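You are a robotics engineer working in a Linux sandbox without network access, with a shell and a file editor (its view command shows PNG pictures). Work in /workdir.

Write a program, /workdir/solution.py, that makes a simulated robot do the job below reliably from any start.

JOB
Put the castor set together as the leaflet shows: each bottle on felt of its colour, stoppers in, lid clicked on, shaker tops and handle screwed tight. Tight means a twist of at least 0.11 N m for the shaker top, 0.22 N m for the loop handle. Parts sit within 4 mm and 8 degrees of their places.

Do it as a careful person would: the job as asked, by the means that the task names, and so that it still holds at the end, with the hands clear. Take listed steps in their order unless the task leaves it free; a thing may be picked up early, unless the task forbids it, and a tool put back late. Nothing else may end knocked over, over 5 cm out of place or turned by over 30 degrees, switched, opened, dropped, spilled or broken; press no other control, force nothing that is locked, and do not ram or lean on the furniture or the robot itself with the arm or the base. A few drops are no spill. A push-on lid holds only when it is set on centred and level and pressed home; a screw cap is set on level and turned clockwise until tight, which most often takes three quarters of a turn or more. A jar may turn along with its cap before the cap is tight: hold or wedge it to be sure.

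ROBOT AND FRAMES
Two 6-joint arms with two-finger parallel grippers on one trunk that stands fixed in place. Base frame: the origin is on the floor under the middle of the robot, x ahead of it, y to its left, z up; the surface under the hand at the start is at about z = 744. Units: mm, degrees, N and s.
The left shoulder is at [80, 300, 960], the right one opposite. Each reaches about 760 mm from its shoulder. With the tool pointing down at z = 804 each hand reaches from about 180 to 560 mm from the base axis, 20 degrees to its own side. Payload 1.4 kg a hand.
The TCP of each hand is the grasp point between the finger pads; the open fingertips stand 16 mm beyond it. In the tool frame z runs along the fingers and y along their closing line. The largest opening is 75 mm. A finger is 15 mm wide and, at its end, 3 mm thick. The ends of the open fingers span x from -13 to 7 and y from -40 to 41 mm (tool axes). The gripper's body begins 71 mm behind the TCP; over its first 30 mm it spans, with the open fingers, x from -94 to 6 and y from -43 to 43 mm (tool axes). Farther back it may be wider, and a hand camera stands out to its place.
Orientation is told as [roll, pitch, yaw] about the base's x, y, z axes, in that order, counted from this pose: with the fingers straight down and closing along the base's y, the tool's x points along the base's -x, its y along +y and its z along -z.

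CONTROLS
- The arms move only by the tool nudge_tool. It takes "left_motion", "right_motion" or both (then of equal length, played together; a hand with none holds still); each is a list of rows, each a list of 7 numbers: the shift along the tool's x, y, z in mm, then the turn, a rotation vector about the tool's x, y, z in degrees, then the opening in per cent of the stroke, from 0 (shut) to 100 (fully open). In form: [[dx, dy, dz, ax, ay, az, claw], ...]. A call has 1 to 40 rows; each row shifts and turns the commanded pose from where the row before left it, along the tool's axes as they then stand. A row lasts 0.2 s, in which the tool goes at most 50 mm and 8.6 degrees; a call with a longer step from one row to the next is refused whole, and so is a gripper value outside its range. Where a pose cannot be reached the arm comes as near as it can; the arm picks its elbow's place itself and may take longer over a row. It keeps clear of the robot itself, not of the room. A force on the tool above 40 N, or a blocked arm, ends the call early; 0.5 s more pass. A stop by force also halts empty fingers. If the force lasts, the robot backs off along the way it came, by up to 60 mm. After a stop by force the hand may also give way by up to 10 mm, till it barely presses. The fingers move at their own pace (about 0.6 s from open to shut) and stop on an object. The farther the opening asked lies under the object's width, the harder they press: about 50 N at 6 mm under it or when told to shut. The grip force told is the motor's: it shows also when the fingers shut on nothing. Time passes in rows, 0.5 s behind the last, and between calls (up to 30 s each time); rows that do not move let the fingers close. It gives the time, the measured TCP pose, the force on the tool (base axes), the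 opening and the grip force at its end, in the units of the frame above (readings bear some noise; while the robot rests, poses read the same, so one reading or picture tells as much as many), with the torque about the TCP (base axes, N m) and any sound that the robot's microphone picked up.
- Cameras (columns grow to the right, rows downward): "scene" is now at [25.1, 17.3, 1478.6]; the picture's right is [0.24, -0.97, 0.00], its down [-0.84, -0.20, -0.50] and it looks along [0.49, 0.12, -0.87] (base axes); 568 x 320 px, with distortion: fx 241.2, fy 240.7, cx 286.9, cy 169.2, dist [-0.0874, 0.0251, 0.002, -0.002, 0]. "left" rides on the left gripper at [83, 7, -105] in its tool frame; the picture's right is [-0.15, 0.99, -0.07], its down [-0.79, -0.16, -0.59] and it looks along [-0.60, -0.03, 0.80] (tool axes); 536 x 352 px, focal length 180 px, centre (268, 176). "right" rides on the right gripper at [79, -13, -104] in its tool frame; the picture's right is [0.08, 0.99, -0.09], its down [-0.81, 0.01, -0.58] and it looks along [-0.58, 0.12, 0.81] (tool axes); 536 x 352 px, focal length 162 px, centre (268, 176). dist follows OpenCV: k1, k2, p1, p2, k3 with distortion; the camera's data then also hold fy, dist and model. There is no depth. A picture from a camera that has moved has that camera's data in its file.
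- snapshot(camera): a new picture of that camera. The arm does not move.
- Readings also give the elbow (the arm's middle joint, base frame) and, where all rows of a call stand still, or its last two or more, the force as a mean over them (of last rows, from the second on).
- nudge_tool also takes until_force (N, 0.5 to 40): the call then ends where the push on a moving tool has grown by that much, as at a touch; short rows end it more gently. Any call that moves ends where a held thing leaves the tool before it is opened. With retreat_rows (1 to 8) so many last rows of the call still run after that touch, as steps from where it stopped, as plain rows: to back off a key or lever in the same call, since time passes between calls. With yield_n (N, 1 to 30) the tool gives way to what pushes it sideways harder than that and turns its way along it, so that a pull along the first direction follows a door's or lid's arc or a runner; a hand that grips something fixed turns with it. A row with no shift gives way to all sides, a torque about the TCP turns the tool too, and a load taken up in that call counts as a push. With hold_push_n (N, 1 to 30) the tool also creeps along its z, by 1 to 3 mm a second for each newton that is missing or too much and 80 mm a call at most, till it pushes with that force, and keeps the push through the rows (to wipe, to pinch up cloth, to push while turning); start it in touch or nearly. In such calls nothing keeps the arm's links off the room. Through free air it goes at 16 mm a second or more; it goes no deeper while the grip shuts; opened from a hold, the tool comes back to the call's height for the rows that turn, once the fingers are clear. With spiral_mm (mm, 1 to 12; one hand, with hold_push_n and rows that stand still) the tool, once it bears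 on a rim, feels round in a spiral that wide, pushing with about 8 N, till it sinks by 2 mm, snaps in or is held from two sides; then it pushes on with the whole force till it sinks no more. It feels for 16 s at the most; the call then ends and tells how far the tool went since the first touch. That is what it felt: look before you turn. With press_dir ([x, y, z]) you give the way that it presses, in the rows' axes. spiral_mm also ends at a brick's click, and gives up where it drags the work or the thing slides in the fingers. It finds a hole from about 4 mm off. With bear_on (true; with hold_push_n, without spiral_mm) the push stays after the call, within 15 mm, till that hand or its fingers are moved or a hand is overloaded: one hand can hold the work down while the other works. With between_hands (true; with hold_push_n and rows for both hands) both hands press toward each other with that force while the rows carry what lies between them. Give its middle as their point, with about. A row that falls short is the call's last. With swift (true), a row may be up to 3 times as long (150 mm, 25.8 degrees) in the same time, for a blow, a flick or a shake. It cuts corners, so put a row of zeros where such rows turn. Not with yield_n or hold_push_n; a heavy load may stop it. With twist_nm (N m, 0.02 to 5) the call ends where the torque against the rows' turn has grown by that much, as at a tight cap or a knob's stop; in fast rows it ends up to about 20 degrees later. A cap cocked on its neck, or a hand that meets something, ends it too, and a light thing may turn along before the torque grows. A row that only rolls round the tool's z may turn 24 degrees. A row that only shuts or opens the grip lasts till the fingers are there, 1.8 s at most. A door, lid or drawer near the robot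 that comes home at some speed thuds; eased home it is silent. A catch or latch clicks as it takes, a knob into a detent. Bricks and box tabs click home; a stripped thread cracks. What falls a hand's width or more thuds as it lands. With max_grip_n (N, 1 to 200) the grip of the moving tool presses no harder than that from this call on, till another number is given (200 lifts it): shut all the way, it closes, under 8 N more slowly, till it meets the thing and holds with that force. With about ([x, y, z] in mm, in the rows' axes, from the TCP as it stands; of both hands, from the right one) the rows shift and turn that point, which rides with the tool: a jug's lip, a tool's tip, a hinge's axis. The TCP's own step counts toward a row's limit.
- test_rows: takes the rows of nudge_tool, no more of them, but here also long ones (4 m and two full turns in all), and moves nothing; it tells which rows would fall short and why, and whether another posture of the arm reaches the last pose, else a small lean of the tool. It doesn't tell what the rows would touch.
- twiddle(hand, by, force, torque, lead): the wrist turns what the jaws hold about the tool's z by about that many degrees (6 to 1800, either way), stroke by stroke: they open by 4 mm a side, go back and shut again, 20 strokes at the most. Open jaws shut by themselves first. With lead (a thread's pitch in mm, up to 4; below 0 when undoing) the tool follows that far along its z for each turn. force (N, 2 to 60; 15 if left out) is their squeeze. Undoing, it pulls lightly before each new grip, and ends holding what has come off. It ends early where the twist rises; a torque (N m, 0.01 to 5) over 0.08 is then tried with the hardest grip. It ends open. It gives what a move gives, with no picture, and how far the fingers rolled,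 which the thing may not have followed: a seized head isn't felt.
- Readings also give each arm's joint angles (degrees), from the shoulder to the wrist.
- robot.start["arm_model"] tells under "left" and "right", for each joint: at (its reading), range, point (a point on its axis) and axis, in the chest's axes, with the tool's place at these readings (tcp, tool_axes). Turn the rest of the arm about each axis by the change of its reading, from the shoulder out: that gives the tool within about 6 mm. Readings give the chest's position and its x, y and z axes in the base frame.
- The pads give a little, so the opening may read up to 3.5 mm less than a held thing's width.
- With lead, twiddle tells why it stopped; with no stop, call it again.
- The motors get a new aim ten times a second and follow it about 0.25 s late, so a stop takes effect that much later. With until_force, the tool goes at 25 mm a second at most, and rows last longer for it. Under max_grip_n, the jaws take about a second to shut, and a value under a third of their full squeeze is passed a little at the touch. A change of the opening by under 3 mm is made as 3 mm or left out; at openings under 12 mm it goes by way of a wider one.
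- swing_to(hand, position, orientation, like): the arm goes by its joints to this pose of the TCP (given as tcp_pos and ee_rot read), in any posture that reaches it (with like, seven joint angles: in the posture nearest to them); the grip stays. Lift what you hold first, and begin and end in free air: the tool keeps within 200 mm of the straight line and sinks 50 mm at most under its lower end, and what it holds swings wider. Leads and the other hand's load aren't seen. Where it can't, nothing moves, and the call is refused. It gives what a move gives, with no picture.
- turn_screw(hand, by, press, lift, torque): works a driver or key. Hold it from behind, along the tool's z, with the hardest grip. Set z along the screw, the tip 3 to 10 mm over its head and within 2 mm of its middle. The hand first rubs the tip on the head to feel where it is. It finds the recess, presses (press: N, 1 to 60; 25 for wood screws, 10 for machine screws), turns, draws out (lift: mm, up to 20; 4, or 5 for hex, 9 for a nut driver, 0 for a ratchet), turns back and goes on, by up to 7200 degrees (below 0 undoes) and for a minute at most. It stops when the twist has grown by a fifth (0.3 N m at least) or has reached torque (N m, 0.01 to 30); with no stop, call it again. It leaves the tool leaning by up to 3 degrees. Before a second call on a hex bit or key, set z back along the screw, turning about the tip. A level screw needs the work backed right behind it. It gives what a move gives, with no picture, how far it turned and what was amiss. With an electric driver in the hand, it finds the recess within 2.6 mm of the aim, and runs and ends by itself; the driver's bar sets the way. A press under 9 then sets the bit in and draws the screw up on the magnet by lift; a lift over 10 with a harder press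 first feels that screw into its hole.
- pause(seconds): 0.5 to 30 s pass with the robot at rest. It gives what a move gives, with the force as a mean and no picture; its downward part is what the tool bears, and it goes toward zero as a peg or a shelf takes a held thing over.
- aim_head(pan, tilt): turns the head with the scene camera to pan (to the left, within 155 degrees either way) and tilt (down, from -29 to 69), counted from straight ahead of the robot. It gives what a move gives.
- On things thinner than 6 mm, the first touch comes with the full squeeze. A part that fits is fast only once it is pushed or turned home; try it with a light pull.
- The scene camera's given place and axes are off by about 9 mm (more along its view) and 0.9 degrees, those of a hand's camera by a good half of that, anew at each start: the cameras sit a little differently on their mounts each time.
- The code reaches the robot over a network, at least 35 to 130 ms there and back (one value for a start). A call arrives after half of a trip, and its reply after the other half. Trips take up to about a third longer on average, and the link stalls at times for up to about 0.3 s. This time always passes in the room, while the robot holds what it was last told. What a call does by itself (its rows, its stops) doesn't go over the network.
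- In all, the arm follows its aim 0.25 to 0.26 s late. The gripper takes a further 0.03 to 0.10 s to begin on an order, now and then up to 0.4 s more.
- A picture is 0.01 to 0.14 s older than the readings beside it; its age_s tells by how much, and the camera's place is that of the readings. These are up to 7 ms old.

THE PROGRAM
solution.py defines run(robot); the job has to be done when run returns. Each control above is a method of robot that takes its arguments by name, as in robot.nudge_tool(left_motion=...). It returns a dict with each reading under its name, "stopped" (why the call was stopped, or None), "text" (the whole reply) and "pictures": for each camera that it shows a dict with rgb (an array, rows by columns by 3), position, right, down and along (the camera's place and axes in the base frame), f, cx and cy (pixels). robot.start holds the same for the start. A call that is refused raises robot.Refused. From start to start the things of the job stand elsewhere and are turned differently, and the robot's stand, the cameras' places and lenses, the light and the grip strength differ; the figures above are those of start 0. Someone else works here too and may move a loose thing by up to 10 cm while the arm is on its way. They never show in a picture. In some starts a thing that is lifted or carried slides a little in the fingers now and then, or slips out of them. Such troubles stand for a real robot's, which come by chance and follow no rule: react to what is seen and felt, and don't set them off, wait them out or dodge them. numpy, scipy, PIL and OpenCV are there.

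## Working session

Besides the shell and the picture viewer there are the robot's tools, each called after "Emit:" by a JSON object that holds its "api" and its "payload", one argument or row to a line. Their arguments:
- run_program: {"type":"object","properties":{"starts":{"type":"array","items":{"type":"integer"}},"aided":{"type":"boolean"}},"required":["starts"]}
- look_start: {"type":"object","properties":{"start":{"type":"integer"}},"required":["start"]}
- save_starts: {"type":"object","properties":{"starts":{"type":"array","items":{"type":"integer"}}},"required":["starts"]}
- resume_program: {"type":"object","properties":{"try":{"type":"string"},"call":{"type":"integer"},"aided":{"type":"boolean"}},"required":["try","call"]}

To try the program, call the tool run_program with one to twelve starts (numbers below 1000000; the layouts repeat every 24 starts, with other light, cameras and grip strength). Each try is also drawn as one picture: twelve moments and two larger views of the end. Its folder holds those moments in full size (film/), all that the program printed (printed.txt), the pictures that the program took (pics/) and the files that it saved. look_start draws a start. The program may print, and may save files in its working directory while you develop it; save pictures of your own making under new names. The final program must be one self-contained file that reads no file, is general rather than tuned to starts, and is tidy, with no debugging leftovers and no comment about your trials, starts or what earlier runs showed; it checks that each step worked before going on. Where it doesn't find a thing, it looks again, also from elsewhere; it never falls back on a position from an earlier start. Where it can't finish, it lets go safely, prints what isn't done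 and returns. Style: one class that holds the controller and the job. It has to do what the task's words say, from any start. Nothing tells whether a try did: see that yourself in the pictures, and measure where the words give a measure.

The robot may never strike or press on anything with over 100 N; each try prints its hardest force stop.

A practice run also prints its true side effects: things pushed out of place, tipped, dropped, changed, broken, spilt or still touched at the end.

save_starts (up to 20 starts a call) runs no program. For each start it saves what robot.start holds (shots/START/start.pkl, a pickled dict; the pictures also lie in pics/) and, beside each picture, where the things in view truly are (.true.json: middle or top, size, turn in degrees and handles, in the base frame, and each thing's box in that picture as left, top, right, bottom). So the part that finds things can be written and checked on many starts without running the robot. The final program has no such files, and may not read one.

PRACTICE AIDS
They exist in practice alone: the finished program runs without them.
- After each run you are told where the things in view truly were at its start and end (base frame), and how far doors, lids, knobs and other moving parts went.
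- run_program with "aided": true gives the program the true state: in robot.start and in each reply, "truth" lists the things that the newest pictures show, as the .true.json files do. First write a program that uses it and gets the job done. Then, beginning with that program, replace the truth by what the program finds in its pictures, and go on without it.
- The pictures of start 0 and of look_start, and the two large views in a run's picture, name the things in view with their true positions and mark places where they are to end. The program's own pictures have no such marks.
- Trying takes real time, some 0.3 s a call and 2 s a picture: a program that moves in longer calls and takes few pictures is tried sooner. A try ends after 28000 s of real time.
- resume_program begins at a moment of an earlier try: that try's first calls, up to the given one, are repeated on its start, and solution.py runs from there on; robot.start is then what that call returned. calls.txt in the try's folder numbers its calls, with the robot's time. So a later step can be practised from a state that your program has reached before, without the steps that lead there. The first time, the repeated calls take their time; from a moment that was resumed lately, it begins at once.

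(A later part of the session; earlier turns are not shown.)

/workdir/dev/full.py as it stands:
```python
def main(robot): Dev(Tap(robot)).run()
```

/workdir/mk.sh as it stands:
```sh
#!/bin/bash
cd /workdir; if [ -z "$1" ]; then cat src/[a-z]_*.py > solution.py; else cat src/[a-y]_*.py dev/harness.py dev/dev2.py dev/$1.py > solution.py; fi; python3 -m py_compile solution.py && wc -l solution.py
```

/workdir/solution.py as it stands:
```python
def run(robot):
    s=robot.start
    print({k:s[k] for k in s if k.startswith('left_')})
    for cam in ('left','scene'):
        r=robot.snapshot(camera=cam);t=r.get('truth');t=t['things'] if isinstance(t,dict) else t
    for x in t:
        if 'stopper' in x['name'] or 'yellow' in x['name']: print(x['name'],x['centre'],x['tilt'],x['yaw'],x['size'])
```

Emit:
{"api": "resume_program", "payload": {
  "try": "044_start190",
  "call": 594,
  "aided": true
}}

```text
start 190: the program ran to its end; ended at 1275 s after 2 calls; force stops 0; side effects: castor oil stopper is still touched; picture: runs/045_start190/film.png
truly, at the start (base frame, mm): castor stand middle [484.0, 196.0, 782.0], turned -8.0 degrees; bottle frame middle [427.0, -120.0, 752.0], turned 54.0 degrees; red vinegar bottle middle [335.0, 288.0, 793.0], turned -141.0 degrees; yellow oil bottle middle [312.0, 195.0, 793.0], turned -21.0 degrees; green pepper shaker middle [415.0, 471.0, 785.0], turned -63.0 degrees; white salt shaker middle [523.0, 519.0, 785.0], turned -104.0 degrees; blue mustard jar middle [489.0, 428.0, 781.0], turned 173.0 degrees; glass stopper middle [638.0, -43.0, 761.0], turned 86.0 degrees; glass stopper middle [541.0, -14.0, 774.0], turned -15.0 degrees; shaker top middle [304.0, 85.0, 750.0], turned 68.0 degrees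; shaker top middle [325.0, 412.0, 750.0], turned 111.0 degrees; mustard lid middle [340.0, 22.0, 755.0], turned 121.0 degrees; loop handle middle [608.0, 34.0, 753.0], turned 170.0 degrees; stopper holder middle [603.0, -85.0, 752.0], turned -60.0 degrees
truly, at the end (base frame, mm): castor stand middle [484.0, 196.0, 782.0], turned -8.0 degrees; bottle frame middle [489.0, 193.0, 801.0], turned 64.0 degrees; red vinegar bottle middle [456.0, 247.0, 810.0], turned -146.0 degrees; yellow oil bottle middle [524.0, 238.0, 810.0], turned 12.0 degrees; green pepper shaker middle [535.0, 170.0, 802.0], turned -107.0 degrees; white salt shaker middle [425.0, 186.0, 802.0], turned -148.0 degrees; blue mustard jar middle [474.0, 138.0, 798.0], turned 130.0 degrees; glass stopper middle [655.0, 219.0, 749.0], turned -16.0 degrees; glass stopper middle [456.0, 247.0, 873.0], turned 1.0 degrees; shaker top middle [304.0, 85.0, 750.0], turned 68.0 degrees; shaker top middle [325.0, 412.0, 750.0], turned 111.0 degrees; mustard lid middle [340.0, 22.0, 755.0], turned 121.0 degrees; loop handle middle [608.0, 34.0, 753.0], turned 170.0 degrees; leaflet middle [777.0, 317.0, 870.0], turned -76.0 degrees; stopper holder middle [603.0, -85.0, 752.0], turned -60.0 degrees
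{'left_tcp_pos': [443.3, 250.0, 876.8], 'left_ee_rot': [1.1, -23.6, -11.5], 'left_wrist_force': [1.5, -0.9, 25.5], 'left_wrist_torque': [-0.17, -0.32, -0.04], 'left_grip_width': 22.4, 'left_grip_force': 56.6, 'left_joint angles': [7.6, 17.2, 0.0, 109.4, 29.8, 89.5, -3.6], 'left_elbow': [157.0, 286.8, 1212.0]}
yellow oil bottle [524.0, 238.0, 810.0] 0 12.0 [40.0, 40.0, 111.0]
glass stopper [655.0, 219.0, 749.0] 83 -16.0 [23.0, 23.0, 47.0]
glass stopper [456.0, 247.0, 873.0] 1 1.0 [23.0, 23.0, 47.0]
stopper holder [603.0, -85.0, 752.0] 0 -60.0 [213.0, 64.0, 30.0]
```

Emit:
{"api": "resume_program", "payload": {
  "try": "044_start190",
  "call": 545,
  "aided": true
}}

```text
start 190: the program ran to its end; ended at 1181 s after 2 calls; force stops 0; side effects: castor vinegar stopper is still touched; picture: runs/046_start190/film.png
truly, at the start (base frame, mm): castor stand middle [484.0, 196.0, 782.0], turned -8.0 degrees; bottle frame middle [427.0, -120.0, 752.0], turned 54.0 degrees; red vinegar bottle middle [335.0, 288.0, 793.0], turned -141.0 degrees; yellow oil bottle middle [312.0, 195.0, 793.0], turned -21.0 degrees; green pepper shaker middle [415.0, 471.0, 785.0], turned -63.0 degrees; white salt shaker middle [523.0, 519.0, 785.0], turned -104.0 degrees; blue mustard jar middle [489.0, 428.0, 781.0], turned 173.0 degrees; glass stopper middle [638.0, -43.0, 761.0], turned 86.0 degrees; glass stopper middle [541.0, -14.0, 774.0], turned -15.0 degrees; shaker top middle [304.0, 85.0, 750.0], turned 68.0 degrees; shaker top middle [325.0, 412.0, 750.0], turned 111.0 degrees; mustard lid middle [340.0, 22.0, 755.0], turned 121.0 degrees; loop handle middle [608.0, 34.0, 753.0], turned 170.0 degrees; stopper holder middle [603.0, -85.0,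 752.0], turned -60.0 degrees
truly, at the end (base frame, mm): castor stand middle [484.0, 196.0, 782.0], turned -8.0 degrees; bottle frame middle [489.0, 193.0, 801.0], turned 64.0 degrees; red vinegar bottle middle [455.0, 247.0, 810.0], turned -146.0 degrees; yellow oil bottle middle [523.0, 238.0, 810.0], turned 12.0 degrees; green pepper shaker middle [535.0, 170.0, 802.0], turned -107.0 degrees; white salt shaker middle [425.0, 186.0, 802.0], turned -148.0 degrees; blue mustard jar middle [474.0, 138.0, 798.0], turned 130.0 degrees; glass stopper middle [518.0, 240.0, 889.0], turned 107.0 degrees; glass stopper middle [541.0, -14.0, 774.0], turned -15.0 degrees; shaker top middle [304.0, 85.0, 750.0], turned 68.0 degrees; shaker top middle [325.0, 412.0, 750.0], turned 111.0 degrees; mustard lid middle [340.0, 22.0, 755.0], turned 121.0 degrees; loop handle middle [608.0, 34.0, 753.0], turned 170.0 degrees; leaflet middle [777.0, 317.0, 870.0], turned -76.0 degrees; stopper holder middle [603.0, -85.0, 752.0], turned -60.0 degrees
{'left_tcp_pos': [517.1, 239.1, 891.9], 'left_ee_rot': [0.0, -41.9, -8.2], 'left_wrist_force': [-0.9, -0.2, -1.3], 'left_wrist_torque': [-0.04, 0.0, -0.04], 'left_grip_width': 22.4, 'left_grip_force': 56.6, 'left_joint angles': [7.5, 19.1, 0.0, 110.3, 8.8, 89.5, -0.5], 'left_elbow': [165.0, 285.8, 1209.0]}
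yellow oil bottle [523.0, 238.0, 810.0] 1 12.0 [40.0, 40.0, 111.0]
glass stopper [518.0, 240.0, 889.0] 5 107.0 [23.0, 23.0, 47.0]
glass stopper [541.0, -14.0, 774.0] 0 -15.0 [23.0, 23.0, 47.0]
stopper holder [603.0, -85.0, 752.0] 0 -60.0 [213.0, 64.0, 30.0]
```

```bash
cd /workdir; cp /tmp/solution_043.py solution.py; for d in runs/03[569]_* runs/04[01]_*; do awk -v d=${d#runs/} '/^# /{on=($2=="STOPPER")} on&&/^(MOVED|SWUNG)/{print d,$0}' $d/log.txt; done | cut -c1-200; echo; for d in runs/039_* runs/041_*; do awk '/^# /{on=($2=="STOPPER")} on&&/^  side/' $d/log.txt | sed -E 's/\[[^]]*\]//g' | awk '{printf "%s/%s ",$3,$4}'; done; echo; for n in 2 3 5; do echo views $n:; cat runs/039_*/log.txt runs/041_*/log.txt | grep -E "(fit|LOST) [0-9]+ stopper . $n " | sed -E 's/\[[^]]*\]//g' | awk '{print $6}' | sort -n | tr '\n' ' '; echo; done; cat runs/039_*/log.txt runs/041_*/log.txt | grep -E '^(# |MOVED|SWUNG)' | awk '/^# /{k=$2} !/^# /&&k!="HANDLE"{print k,$0}' | cut -c1-170
```

```text
035_start8 MOVED [-1.8  1.2 -2.2] [-1.  0.  0.] 588 20.0 e-t [ 1.6  1.5 -1.9] t2 y-51
036_start22 MOVED [-3.6 -0.  -2.9] [ 0. -0. -0.] 531 21.8 e-t [-0.  -1.8 -1.3] t1 y110
039_start16 MOVED [-0.1 -0.8  0.4] [ 1.  0. -1.] 462 22.9 e-t [ 4.1 -0.2  1.5] t4 y56
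039_start20 SWUNG 882 [2. 2. 0. 0. 0. 0.] 16 [ 1.   2.5 -0.8  0.2 -8.2  0. ] 30 e-t [-3.9  0.7  2.7] t17 y126
039_start20 SWUNG 941 [ 3.3  4.7 -2.7  0.   0.   0. ] 12 [-1.1  2.  -0.4 -0.  18.   0. ] 28 e-t [-0.1 -2.6  2.4] t22 y136
039_start20 MOVED [5.  1.  1.1] [-0.  0.  0.] 941 20.3 e-t [-0.6 -0.9 -2.4] t22 y136
039_start33 SWUNG 618 [ 0.5 -1.7  2.2  0.   0.   0. ] 19 [ 3.2  2.1  2.3  0.1 -5.4  0. ] 27 e-t [-1.2  0.7  1.7] t1 y-47
039_start33 SWUNG 1123 [ 1.9 -3.4 -8.9  0.   0.   0. ] 9 [  0.7   0.5  -1.1   0.1 -20.    0. ] 24 e-t [-2.7  2.2  4.6] t22 y163
040_start34 MOVED [-1.1 -0.1 -2.1] [ 0.  0. -0.] 501 20.5 e-t [0.2 1.2 6.3] t1 y-106
040_start35 MOVED [-6.9 -0.7  5. ] [ 1. -8. -0.] 691 19.1 e-t [ 1.8 -2.6  1. ] t1 y6
040_start5 SWUNG 562 [-4.3  5.   1.8  0.   0.   0. ] 19 [-1.2  3.   0.1  0.   7.2  0. ] 24 e-t [ 0.8 -1.   2.5] t1 y-171
041_start70 MOVED [-3.1  1.4 -2.5] [-1. -0.  1.] 411 22.3 e-t [ 0.7 -0.3 -0.4] t2 y118

35/35 29/29 37/37 38/38 24/27 29/30 16/16 22/24 25/25 40/39 35/36 31/31 22/22 29/30 29/29 26/27 26/26 25/25 30/31 18/20 33/31 31/30 30/31 31/31 24/25 25/25 38/39 26/27 38/39 37/36 31/31 24/25 27/27 31/31 31/31 28/29 18/17 25/28 32/32 27/28 25/25 33/33 30/29 30/31 32/33 33/34 27/31 28/29 30/31 30/32 28/29 
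views 2:
14 20 22 24 24 24 25 25 26 27 27 28 28 28 30 30 30 30 30 30 30 31 31 31 31 32 32 33 34 35 35 35 35 36 36 36 36 37 37 38 38 38 41 41 42 42 
views 3:
3 3 6 13 14 15 15 18 18 23 23 24 25 25 25 25 26 26 26 26 27 27 28 28 29 29 29 29 29 30 30 30 30 30 30 30 31 31 31 32 32 32 32 33 33 33 33 33 34 34 35 35 35 36 36 36 36 37 37 38 38 39 
views 5:
18 20 20 21 23 23 23 24 24 24 24 24 24 24 25 25 25 26 26 27 27 27 28 29 29 29 29 29 29 29 30 31 31 31 32 32 32 33 33 33 34 35 
STOPPER MOVED [-0.1 -0.8  0.4] [ 1.  0. -1.] 462 22.9 e-t [ 4.1 -0.2  1.5] t4 y56
RED MOVED [4.2 1.8 4.6] [-1. -0.  1.] 235 19.4 e-t [ 1.  -2.7  2. ] t1 y-61
STOPPER SWUNG 882 [2. 2. 0. 0. 0. 0.] 16 [ 1.   2.5 -0.8  0.2 -8.2  0. ] 30 e-t [-3.9  0.7  2.7] t17 y126
STOPPER SWUNG 941 [ 3.3  4.7 -2.7  0.   0.   0. ] 12 [-1.1  2.  -0.4 -0.  18.   0. ] 28 e-t [-0.1 -2.6  2.4] t22 y136
STOPPER MOVED [5.  1.  1.1] [-0.  0.  0.] 941 20.3 e-t [-0.6 -0.9 -2.4] t22 y136
TOP MOVED [-1.6 -0.1 -1.3] [-0.  0.  0.] 1205 30.2 e-t [2.2 3.7 5.9] t1 y143
TOP MOVED [-2.9  0.3 -2.3] [-0. -0.  0.] 1216 29.9 e-t [ 2.2 -4.7  1.7] t2 y98
TOP MOVED [-1.4  0.2 -4. ] [ 0.  0. -0.] 508 32.9 e-t [ 3.  -1.  10.7] t0 y-9
RED MOVED [3.2 1.9 5.1] [-1.  0.  0.] 354 20.7 e-t [2.  1.  0.7] t2 y76
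STOPPER SWUNG 618 [ 0.5 -1.7  2.2  0.   0.   0. ] 19 [ 3.2  2.1  2.3  0.1 -5.4  0. ] 27 e-t [-1.2  0.7  1.7] t1 y-47
STOPPER SWUNG 1123 [ 1.9 -3.4 -8.9  0.   0.   0. ] 9 [  0.7   0.5  -1.1   0.1 -20.    0. ] 24 e-t [-2.7  2.2  4.6] t22 y163
FRAME MOVED [0.2 0.8 0. ] [ 0. -0.  2.] 131 20.9 e-t [-3.5  5.2  3.6] t0 y41
FRAME MOVED [-0.1  0.2 -0.9] [ 1. -0.  1.] 128 21.6 e-t [ 3.8 -1.6  1.2] t0 y-116
FRAME MOVED [-0.7  0.3 -0.1] [-1. -0. -2.] 129 20.5 e-t [0.9 3.4 1.2] t0 y10
TOP SWUNG 531 [ 0.2  2.5 -4.3  0.   0.   0. ] 31 [-0.3  1.  -3.2  0.4 -5.3  0. ] 37 e-t [-0.6 -0.7 -0.6] t0 y-125
STOPPER MOVED [-3.1  1.4 -2.5] [-1. -0.  1.] 411 22.3 e-t [ 0.7 -0.3 -0.4] t2 y118
TOP MOVED [-1.8  0.9 -5.1] [-0.  0.  0.] 643 32.2 e-t [-1.5 -1.1  4.6] t1 y69
FRAME SWUNG 141 [ 0.6  0.6 -0.4  0.   0.   0. ] 24 [-2.7  3.2  2.4 -2.  -0.2 -3.1] 31 e-t [1.8 4.6 4.4] t1 y-46
FRAME MOVED [-0.9  1.6  0.6] [-3.  0. -2.] 141 24.9 e-t [3.1 5.2 4.2] t1 y-46
LID SWUNG 862 [-0.8  0.8 -8.9  0.   0.   0. ] 9 [-1.1 -1.4 -2.  -0.3 -3.8  0. ] 20 e-t [-2.6  0.3  1.5] t1 y-166
```

```bash
cd /workdir; for d in runs/03[569]_* runs/041_*; do grep -H STAGE $d/log.txt | sed 's/runs.//;s/.log.txt//' | cut -c1-110; done; cat dev/a34.py; cat dev/scene.py | head -30; sed 's/Dev(Tap/CAP[0]=560;Dev(Tap/' dev/full.py > dev/part.py; ./mk.sh part
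```

```text
035_start12:STAGE handle [295.1  15.1] right 9 8 22.7 cost 14.2 4.5
035_start13:STAGE handle [ 314.2 -565.8] right 25 34 48.5 cost 14.7 14.3
035_start4:STAGE handle [ 270.  -233.8] right 11 18 23.7 cost 3.4 5.3
036_start16:STAGE handle [ 435.  -428.9] right 42 41 55.3 cost 13.9 14.3
036_start16:STAGE handle [ 435.  -428.9] right 40 45 55.3 cost 40.6 14.6
036_start16:STAGE handle [ 435.  -428.9] right 38 45 55.3 cost 39.6 14.5
036_start19:STAGE handle [236.7  38.3] right 22 22 51.1 cost 12.9 13.9
036_start20:STAGE handle [482.6 142.6] right 39 32 21.6 cost 6.0 6.3
036_start3:STAGE handle [ 232.8 -122.2] left 31 51 55.3 cost 32.9 14.7
036_start5:STAGE handle [278.5 -33.5] right 15 36 54.5 cost 14.5 14.1
036_start8:STAGE handle [330.  191.7] right 32 32 21.5 cost 6.1 6.7
039_start16:STAGE handle [ 435.  -428.8] right 42 41 55.2 cost 13.7 14.3
039_start16:STAGE handle [ 435.  -428.8] right 37 45 55.2 cost 66.3 14.5
039_start16:STAGE handle [427.2 462.8] left 26 41 55.2 cost 46.8 14.3
039_start16:STAGE handle [ 435.  -428.8] right 38 37 55.2 cost 13.6 14.1
039_start16:STAGE handle [ 435.  -428.8] right 6 19 55.2 cost 13.7 13.3
039_start16:STAGE handle [ 435.  -428.8] right 33 32 23.7 cost 20.6 6.5
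039_start19:STAGE handle [ 453.3 -411.7] right 32 32 22.0 cost 6.0 6.9
039_start20:STAGE handle [ 422.5 -472.5] right 38 32 21.6 cost 6.0 7.1
039_start25:STAGE handle [263.5  28.5] right -2 -2 13.3 cost 46.5 50.5
039_start28:STAGE handle [ 285.  -234.1] right 11 18 23.8 cost 3.4 5.3
039_start29:STAGE handle [278.6 -33.6] right 15 36 54.4 cost 14.7 14.1
039_start33:STAGE stopper 2 [375. 515.] left 40 40 22.4 cost 4.5 4.2
039_start33:STAGE stopper 1 [285. -10.] right 46 -40 22.4 cost 22.3 5.8
039_start36:STAGE handle [295.1  15.1] right 8 8 22.7 cost 12.2 4.5
039_start37:STAGE handle [ 314.1 -565.9] right 25 33 48.6 cost 14.6 14.3
041_start51:STAGE handle [ 352.8 -512.2] right -1 -2 13.5 cost 22.0 49.9
041_start51:STAGE handle [ 352.8 -512.2] right 33 50 11.1 cost 46.5 19.5
041_start51:STAGE handle [ 352.8 -512.2] right 33 50 11.1 cost 47.9 19.5
041_start56:STAGE handle [330.  191.8] right 32 32 21.5 cost 6.1 6.6
from scene import *
for k in map(int,sys.argv[2:]):
    s=scene(k);t0=time.time();out=[];st=s.things['stand'];d=min((a.points[0]-st.pose[:3,3])*[1,1,0] for a in [min(s.arms.values(),key=lambda a:length((a.points[0]-st.pose[:3,3])[:2]))])
    st.pose=shifted(st.pose,unit(d)*np.clip(length(d)-470,0,float(sys.argv[1])))
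    for n in list(STEPS)[6:]:
        t=s.things[n]
        if t.pose is not None and s.will_be_hidden(t):
            try: a,b,t.pose=s.plan_carry(t,s.goal_of(t),True);out.append('EARLY %s %d %d'%(n,a.cost,b.cost))
            except RuntimeError: out.append('EARLY FAIL '+n)
    for n in STEPS:
        t=s.things[n];g=s.goal_of(t);o=n[0]+':'
        try:
            for i in range(4):
                if t.pose is None: o+='?';break
                a,b,p=s.plan_carry(t,g);o+='%s%d%s'%(a.arm.hand[0],tilt(a.tool),'!%d'%a.cost if a.cost>12 else '')+('/%d'%tilt(b.tool) if n=='handle' else '')+('o' if a.width>45 else '');t.pose=p
                if p is g: o+='(%d)'%b.cost if b.cost>8 else '';break
                o+='>'
        except RuntimeError: o+='FAIL'
        t.pose=g;t.done=True
        if t.kind in('top','handle'):
          try:
            for i in range(1+(n=='handle')):
                p=s.plan_stroke(t);o+='[%s%d %d]'%(p.arm.hand[0],tilt(p.tool),p.turn);t.pose=t.pose@spins(-p.turn)
          except RuntimeError: o+='[FAIL]'
        out.append(o)
    print(k,round(length(d)),*[o for o in out if o[0]=='h' or any(c in o for c in'!F>(E') or o[0]=='t' and o[o.index('[')+2]>'3'],round(time.time()-t0))
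from fake import *
def scene(k):
    s=CastorJob(Fake(k));T=truth(k);st=T[0];s.scale=st['size'][0]/180;s.table=st['foot_top_z'][0]
    if os.path.exists(f'/workdir/dev/sv/d{k}.pkl'):
        d=pickle.load(open(f'/workdir/dev/sv/d{k}.pkl','rb'));s.leaflet,s.back,s.scenery=d['leaflet'],d['back'],d['scenery']
    else:
        d=None;foot=vec(max(760,st['centre'][0]+230),st['centre'][1],s.table);s.leaflet=foot+box((-230,230),(-10,315),(-4,0))@np.array([[0,1,0],[.4,0,.92],[-.92,0,.4]]);s.back=vec(-1,0,0,30-foot[0]);s.scenery=np.vstack([s.scenery,skin_of([s.leaflet],5)])
    for t in T:
        n=NAMES.get(t['name']);c=[x for x in s.things.values() if x.name.split()[0]==n and x.pose is None]
        if not c: continue
        x=c[0];x.pose=pose_of([*t['centre'][:2],t['foot_top_z'][0]],rotation(UP*(t['yaw']+dict(stand=54,frame=-18).get(n,0)))*s.scale)
        if n=='handle':
            R=rotation(UP*t['yaw'])@rotation([t['tilt'],0,0])*s.scale;x.pose=pose_of(t['centre']-R@UP*69,R)
            if d: x.pose=shifted(d['things']['handle'].pose,t['centre']-apply(d['things']['handle'].pose,UP*69))
    return s
def tilt(P): return round(np.degrees(np.arctan2(-P[2,0],-P[2,2])))
def upto(k,name):
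    s=scene(k)
    for n in STEPS:
        if n==name: return s
        s.things[n].pose=s.goal_of(s.things[n]);s.things[n].done=True
        if 'top' in n: s.things[n].pose[2,3]-=5.3*s.scale
def plan(s,mark=None):
    im=np.full((380,560,3),255,np.uint8)
    def dots(P,c):
        u=np.c_[(620-P[:,1])/2,(820-P[:,0])/2].astype(int);u=u[(u>=0).all(1)&(u<[560,380]).all(1)];im[u[:,1],u[:,0]]=c
    dots(s.scenery,(150,150,150))
    for t in s.known(): dots(skin_now(t),(255,0,0) if t.name==mark else (0,0,255) if t.shape.height>60 else (0,140,0))
    return im
2266 solution.py
```

```bash
cd /workdir && ls && ls src dev | head -150 && wc -l src/*.py && cat mk.sh
```

```text
__pycache__
dev
m0.png
m1.png
mk.sh
pics
runs
shots
show.py
solution.py
src
start0
tr.py
v.png
v2.png
dev:
H.pkl
a1.py
a10.py
a11.py
a12.py
a13.py
a14.py
a15.py
a16.py
a17.py
a18.py
a19.py
a2.py
a20.py
a21.py
a22.py
a23.py
a24.py
a25.py
a26.py
a27.py
a28.py
a29.py
a3.py
a30.py
a31.py
a32.py
a33.py
a34.py
a35.py
a4.py
a40.py
a41.py
a42.py
a43.py
a44.py
a45.py
a46.py
a5.py
a6.py
a7.py
a8.py
a9.py
b1.py
b10.py
b11.py
b12.py
b2.py
b3.py
b4.py
b5.py
b6.py
b7.py
b8.py
b9.py
base.py
c1.py
c10.py
c11.py
c12.py
c13.py
c14.py
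c15.py
c16.py
c17.py
c18.py
c19.py
c2.py
c20.py
c21.py
c22.py
c3.py
c4.py
c5.py
c6.py
c7.py
c8.py
c9.py
chk.py
dev2.py
devhead.py
drag.py
e1.py
e10.py
e11.py
e12.py
e13.py
e14.py
e15.py
e15s.py
e16.py
e16s.py
e2.py
e20.py
e3.py
e4.py
e5.py
e6.py
e7.py
e8.py
e9.py
ed.py
fake.py
full.py
harness.py
held.pkl
lib.py
mc.py
mp.py
part.py
res.py
scene.py
sfm.py
sfm6.pkl
slip.py
smoke.py
solution_043.py.bak
sv
t.py
util.py
v10b.pkl
v6.pkl

src:
a_geom.py
b_arm.py
c_cam.py
d_shapes.py
e_fit.py
f_find.py
g_parts.py
m_control.py
n_survey.py
p_plan.py
q_hand.py
r_fasten.py
s_job.py
z_run.py
   116 src/a_geom.py
   249 src/b_arm.py
   194 src/c_cam.py
   114 src/d_shapes.py
   165 src/e_fit.py
   166 src/f_find.py
   112 src/g_parts.py
   239 src/m_control.py
   286 src/n_survey.py
   125 src/p_plan.py
   225 src/q_hand.py
    80 src/r_fasten.py
    90 src/s_job.py
     3 src/z_run.py
  2164 total
#!/bin/bash
cd /workdir; if [ -z "$1" ]; then cat src/[a-z]_*.py > solution.py; else cat src/[a-y]_*.py dev/harness.py dev/dev2.py dev/$1.py > solution.py; fi; python3 -m py_compile solution.py && wc -l solution.py
```

```bash
cd /workdir && cat src/n_survey.py
```

```text
    # ------------------------------------------------------------ looking around

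    def look(self, arm):
        """A picture of a hand's camera; what the hand holds is masked, except in its attribute in_hand."""
        view = make_view(self.robot.snapshot(camera=arm.hand)["pictures"][arm.hand], arm)
        if arm.held:
            split_view(view, arm.held.shape, view.tool @ arm.grip, self.around(view.tool[:3, 3]))
        return view

    def visit(self, arm, stops, last=None):
        """Takes a picture at each set of link angles that the arm finds a way to."""
        stops, views = list(stops), []
        while stops:
            ahead = length((np.array(stops) - arm.motors) * SWING)
            stop = stops.pop(np.argmin(ahead if last is None else ahead - length((np.array(stops) - last) * SWING)))
            if self.travel(arm, stop, needed=False):
                views.append(self.look(arm))
        return views

    def tour(self, arm, count, spots, views, forward=(230, 620), tilts=(-30, 45), rivals=20):
        """Adds pictures of the spots to the views, from varied poses above everything that stands on the table."""
        draw, cargo = self.random.uniform, cargo_of(arm)
        tips = (draw(*np.transpose([forward, (-70, 520), (170, 255)]), (600, 3)) * [1, SIDE[arm.hand], 1]
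                + UP * self.table)
        poses = np.array([pose_of(tip, tool_axes(heading(tip - arm.points[0]) + draw(-75, 75),
                                                 draw(*tilts), draw(-25, 25))) for tip in tips])
        stops = solve_joints(arm, poses, 6)
        free = self.clearance(arm, stops, self.obstacles(arm), arm.claw, cargo) > 40
        free = np.nonzero(free & (tips @ self.back[:3] > self.back[3]))[0]
        seen, chosen = sum(sight(view.tool, spots) for view in views), []
        for group in np.array_split(free[:rivals * count], count):
            if len(group):
                best = max(group, key=lambda i: np.sum(sight(poses[i], spots) / (0.5 + seen) ** 2))
                seen = seen + sight(poses[best], spots)
                chosen.append(stops[best])
        views += self.visit(arm, chosen)

    def viewpoints(self, arm, spot, near, count, distance=70, floor=0.0, along=(0, 0, 0)):
        """Link angles near a given set, at which the camera sees a spot from other sides, best along a line."""
        tilt, azimuth, back = box(range(-30, 71, 20), range(0, 360, 24), distance + vec(0, 45, 100, 170)).T
        axes = tool_axes(azimuth, tilt)
        poses = pose_of(spot - axes[..., 0] * 25 - axes[..., 2] * back[:, None], axes)
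        stops = solve_joints(arm, poses, 6)
        free = self.clearance(arm, stops, self.obstacles(arm), arm.claw, cargo_of(arm)) > 25
        free &= (poses[:, 2] @ np.c_[[0, 0, 16, 1], arm.mount[:, 3], [-94, 0, -70, 1]]).min(1) > floor + 20
        if arm.held and arm.held.kind in BOTTLES:         # open bottles are carried upright
            free &= (poses @ rigid(arm.grip))[:, 2, 2] > 0.96
        stops, eyes = stops[free], apply(poses[free], arm.mount[:3, 3]) - spot
        # The calibration holds less well with a nearly straight elbow, or with the wrist turned far aside.
        cost = (length(eyes) / 6 + length((stops - near) * SWING) / 7 - 60 * abs(unit(eyes) @ along)
                + np.maximum(50 - stops[:, 2], 0) + np.maximum(abs(stops[:, 4] - 90) - 55, 0) / 2)
        taken, chosen = [apply(tool_at(arm, near), arm.mount[:3, 3]) - spot], []
        for _ in range(min(count, len(stops))):
            apart = np.degrees(np.arccos(np.clip(unit(eyes) @ unit(np.array(taken)).T, -1, 1))).min(1)
            best = (np.minimum(apart, 50) - cost).argmax()
            taken.append(eyes[best])
            chosen.append(stops[best])
        return chosen

    def survey(self):
        """Calibrates the arms, first from close by and then from as far out as the leaflet allows."""
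        arms, views = list(self.arms.values()), self.views
        for arm in arms:
            self.tour(arm, 16, spread(WORK_AREA, 40, self.table), views, (290, 460), (-20, 30), 3)
        self.find_leaflet(calibrate(arms, views, True))
        for arm in arms[::-1]:
            self.tour(arm, 7, self.table_spots(30), views, (470, 680), (0, 45), 3)
            self.tour(arm, 5, self.table_spots(30), views)
        calibrate(arms, views, False)

    def take_stock(self):
        """Finds the stand, which gives the table's height and the set's size, and then all other parts."""
        stand, views = self.things["stand"], self.views
        for attempt in range(4):
            for arm in self.arms.values() if attempt else ():
                self.tour(arm, 5, self.table_spots(30), views)
            if stand.pose is None:
                fit = find_stand(views, self.table_spots(MAP_STEP))
                if fit.score < WAYS["stand"].least_score:
                    continue
                self.scale = float(length(fit.pose[:3, 0]))
                stand.pose = plumb(fit.pose)
                self.level_table(unit(fit.pose[:3, 2]), fit.pose[:3, 3])
            self.detect(views, self.table_spots(3))
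            if len(self.known()) == len(PARTS):
                break
        if any(self.things[name].pose is None for name in ("stand", "frame")):
            raise RuntimeError("the stand and the frame were not both found")
        feet = np.array([thing.pose[:3, 3] for thing in self.known() if abs(thing.pose[2, 3] - self.table) < 6])
        spans = feet - feet.mean(0)
        slope = np.linalg.solve(spans[:, :2].T @ spans[:, :2] + 200 ** 2 * np.eye(2), spans[:, :2].T @ spans[:, 2])
        self.level_table(unit(np.r_[-slope, 1]), feet.mean(0))
        views.clear()

    def find_leaflet(self, points):
        """Adds the leaflet to the scenery; its line marks the back of the table."""
        x, y, z = points.T
        normal, face = fit_plane(points[(x > 450) & (x < 1100) & (abs(y) < 650) & (abs(z - self.table - 170) < 120)], 4)
        across = unit(np.cross(UP, normal))
        slope = np.cross(normal, across)
        ends = np.percentile(face @ across, [1, 99])
        foot = face.mean(0) + across * (ends.mean() - face.mean(0) @ across)
        foot -= slope * (foot[2] - self.table) / slope[2]
        half = max(np.ptp(ends) / 2 + 20, LEAFLET[0] - np.ptp(ends) / 2)
        self.leaflet = foot + box((-half, half), (-10, LEAFLET[1]), (-4, 0)) @ np.array([across, slope, normal])
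        self.scenery = np.vstack([self.scenery, skin_of([self.leaflet], 5)])
        front = unit(normal * [1, 1, 0])
        self.back = np.r_[front, front @ foot + 30]

    def level_table(self, normal, about):
        """Turns the frame of reference until the table, which has this normal, is level in it."""
        change = turned(np.eye(4), turn_between(normal, UP), about)
        for arm in self.arms.values():
            base = change @ arm_base(arm)
            arm.cal[BASE_TURN], arm.cal[BASE_SHIFT] = turn_of(base[:3, :3]), apply(base, arm.points[0]) - arm.points[0]
        for view in self.views:
            place_view(view)
        for thing in self.known():
            thing.pose[:3, 3] = apply(change, thing.pose[:3, 3])
        self.table = about[2]

    def known(self, *without):
        return [thing for thing in self.things.values()
                if thing.pose is not None and all(thing is not x for x in without)]

    def lost(self):
        return [thing for thing in self.things.values() if thing.pose is None and thing.last_pose is not None]

    def around(self, spot, *without):
        held = [arm.held for arm in self.arms.values()]
        return [thing for thing in self.known(*without, *held) if length(thing.pose[:2, 3] - spot[:2]) < 190]

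    def table_spots(self, step, edge=0.0):
        spots = spread(WORK_AREA, step, self.table)
        ahead = spots @ self.back[:3] - self.back[3]
        return free_spots(spots[(ahead > edge - 70) & (ahead < TABLE_DEPTH - edge)], [self.leaflet], edge + 5)

    def sightings(self, views, kinds, spots, lying):
        """Pairs of a fit and a missing part, of kinds that look alike, which the fit may show; the best come first."""
        wanted = [thing for thing in self.things.values() if thing.kind in kinds and thing.pose is None]
        free, holder = free_spots(spots, map(skin_now, self.known()), 5), self.things["holder"].pose
        if "stopper" in kinds and holder is not None and not lying:
            free = np.vstack([free, apply(holder, spread(((-99, -30), (99, 30)), 3, 12))])
        poses, finds = [], []
        for kind in sorted({thing.kind for thing in wanted}) if len(free) else ():
            self.note(self.robot.pause(seconds=0.5))      # scans take long, and the link must not fall silent
            for pose in rough_poses(views, kind, self.scale, free, 6, lying or kind == "handle"):
                if all(length(pose[:3, 3] - other[:3, 3]) > 4 for other in poses):
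                    poses.append(pose)
        for pose in poses:
            colour = body_colour(views, pose)
            names = [name for name, kind in PARTS.items()
                     if kind in kinds and (kinds != BOTTLES or name.startswith(colour))]
            fits = {kind: refine(views, kind, pose, self.around(pose[:3, 3])) for kind in set(map(PARTS.get, names))}
            kind = max(fits, key=lambda k: fits[k].score)
            finds += [(fits[kind], thing) for thing in wanted if thing.name in names and thing.kind == kind]
        return sorted(finds, key=lambda find: -merit(find[0]))

    def detect(self, views, spots, lying=False, needed=1.0):
        """Looks among the spots for every part whose place is not known.  Returns all sightings, also faint ones."""
        finds = []
        for kinds in LOOKALIKES:
            for fit, thing in self.sightings(views, kinds, spots, lying):
                taken = [middle_of(other.kind, other.pose) for other in self.known() if other.kind in kinds]
                if all(length(spot - middle_of(thing.kind, fit.pose)) > 24 for spot in taken):
                    finds.append((fit, thing))
                    if thing.pose is None and evidence(fit, thing.kind) > needed:
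                        thing.pose = fit.pose
        return finds

    def forget(self, thing):
        thing.last_pose, thing.pose, thing.done = thing.pose, None, False

    def lose(self, thing, how="is not where it was"):
        self.forget(thing)
        raise RuntimeError("the %s %s" % (thing.name, how))

    def views_about(self, spot):
        """Pictures of a part of the table, from above all that may stand there."""
        arm = min(self.arms.values(), key=lambda arm: (not arm.held, length(arm.points[0] - spot)))
        spot = vec(*spot[:2], np.clip(spot[2] - self.table, 40, 130) + self.table)
        near = np.r_[heading(spot - arm.points[0]) * np.sign(arm.axes[0, 2]), STRAIGHT_AHEAD[1:] + [20, 0, 60, 0, 0]]
        return self.visit(arm, self.viewpoints(arm, spot, near, 5, 130, self.floor(arm)))

    def search(self, thing):
        """Looks for a part that is not where it was: first close by, then all over the table.

        Faint sightings get a closer look, and one that stays faint is only taken when there is no other.
        """
        spots, stand = self.table_spots(3), self.things["stand"]

        def spots_about(pose, radius):
            return spots[length((spots - middle_of(thing.kind, pose))[:, :2]) < radius + thing.shape.height / 2]

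        before = stand.pose if thing.last_pose is None else thing.last_pose
        views, area = self.views_about(middle_of(thing.kind, before)), spots_about(before, 130)
        for wide, needed in ((not views, CLEARLY), (True, CLEARLY), (True, CLEARLY), (False, 1.0)):
            for arm in self.arms.values() if wide else ():
                self.tour(arm, 8, self.table_spots(30), views)
                area = spots
            self.follow_stand(views)
            if thing is not stand and thing.last_pose is not None:
                self.recall(views, thing, needed)
            faint = [fit for lying in (False, True) if thing.pose is None
                     for fit, part in self.detect(views, area, lying, needed) if part is thing]
            for fit in sorted(faint, key=lambda fit: -evidence(fit, thing.kind) - 0.3 * upright(fit.pose))[:3]:
                if thing.pose is None and evidence(fit, thing.kind) > (0.55 if upright(fit.pose) else 0.85):
                    self.detect(self.views_about(middle_of(thing.kind, fit.pose)), spots_about(fit.pose, 15),
                                not upright(fit.pose), needed)
            if thing.pose is not None:
                return
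        raise RuntimeError("the %s cannot be found" % thing.name)

    def follow_stand(self, views):
        """Finds the stand again if it has been moved; what is set on it has gone along."""
        stand = self.things["stand"]
        before = stand.last_pose if stand.pose is None else stand.pose
        near, fit = (refine(views, "stand", before, self.around(before[:3, 3], stand), reach) for reach in (3, 12))
        if fit.score < 1.6 * WAYS["stand"].least_score:
            fit = max(fit, find_stand(views, self.table_spots(MAP_STEP), self.scale), key=lambda fit: fit.score)
        if fit.score > 1.3 * max(WAYS["stand"].least_score, 0 if stand.pose is None else near.score):
            stand.pose = before
            change = shifted(fit.pose, UP * (before - fit.pose)[2, 3]) @ inverse(before)
            for part in [stand] + [part for part in self.known() if part.done]:
                part.pose = change @ part.pose

    def near_goal(self, thing, pose):
        return thing.name in STEPS and length((pose - self.goal_of(thing))[:2, 3]) < 40

    def leaning_fits(self, views, thing, pose):
        """A list with the fit of a bottle, or of its cap, that leans in its ring; empty if it does not."""
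        if not self.near_goal(thing, pose) or self.ring_of(thing) is None:
            return []
        ring = self.ring_of(thing)
        fit = fit_shape(best_views(views, ring), thing.shape, self.goal_of(thing), [2, 2, 4, 14, 14],
                        self.around(ring, thing), ring)
        fit.score *= 0.85                                 # it has more freedom than an upright fit
        return [fit] if lean_of(fit.pose) > 7 else []

    def recall(self, views, thing, needed):
        """Tries the places that are known for a lost part: where it was and, if that was close by, its seat."""
        seated = self.near_goal(thing, thing.last_pose)
        poses = [thing.last_pose] + ([self.goal_of(thing)] if seated else [])
        fits = [refine(views, thing.kind, pose, self.around(pose[:3, 3]), 10) for pose in poses]
        best = max(fits + self.leaning_fits(views, thing, thing.last_pose), key=lambda fit: fit.score)
        if evidence(best, thing.kind) > (0.6 if thing.fast else 0.95 if seated and upright(best.pose) else needed):
            thing.pose = best.pose

    def refit(self, views, thing, strict=True):
        """Fits a part anew.  Returns whether the views (if strict, the last one too) show it where it was."""
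        others = self.around(thing.pose[:3, 3], thing)
        fits = [refine(views, thing.kind, thing.pose, others, 8)]
        fits += self.leaning_fits(views, thing, thing.pose) if thing.kind in BOTTLES else []
        fit = max(fits, key=lambda fit: fit.score)
        latest = support(views[-1], thing.shape, fit.pose, others) if strict else None
        there = (fit is fits[0] and min(fit.score, latest or 1) > 0.7 * WAYS[thing.kind].least_score
                 and length((fit.pose - thing.pose)[:2, 3]) < (6 if strict else 9))
        if there:
            thing.pose = fit.pose
        return there

    def refit_base(self, views, base):
        """Makes sure where a part is that another is to be set on."""
        caps = [part for part in self.known() if part.done and PARTS[STEPS[part.name]] in BOTTLES]
        if base.kind == "frame" and len(caps) > 2:        # the bottles hide the frame, but their caps show its place
            poses = [shifted(cap.pose, (self.ring_of(cap) - cap.pose[:3, 3]) * [1, 1, 0]) for cap in caps]
            shape = joined([cap.shape for cap in caps], inverse(base.pose) @ poses)
            fit = fit_shape(views, shape, base.pose, [8, 8, 3, 0, 0, 6])
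            if fit.score > 0.14:
                base.pose = fit.pose
                return
        expected = self.goal_of(base) if base.kind in BOTTLES else base.pose
        if not self.refit(views, base):
            self.lose(base)
        if base.done:                                     # what holds it tells its place as well as the pictures do
            base.pose[:3, 3] = (base.pose + expected)[:3, 3] / 2

    def inspect(self, arm, spot, tool, count=2):
        """Pictures of a spot from several sides; the last is taken with the tool at the given pose."""
        last = solve_joints(arm, tool, 0)
        if np.isnan(last[0]):
            raise RuntimeError("a pose is out of reach")
        views = self.visit(arm, self.viewpoints(arm, spot, last, count), last)
        self.travel(arm, last)
        return views + [self.look(arm)]
```

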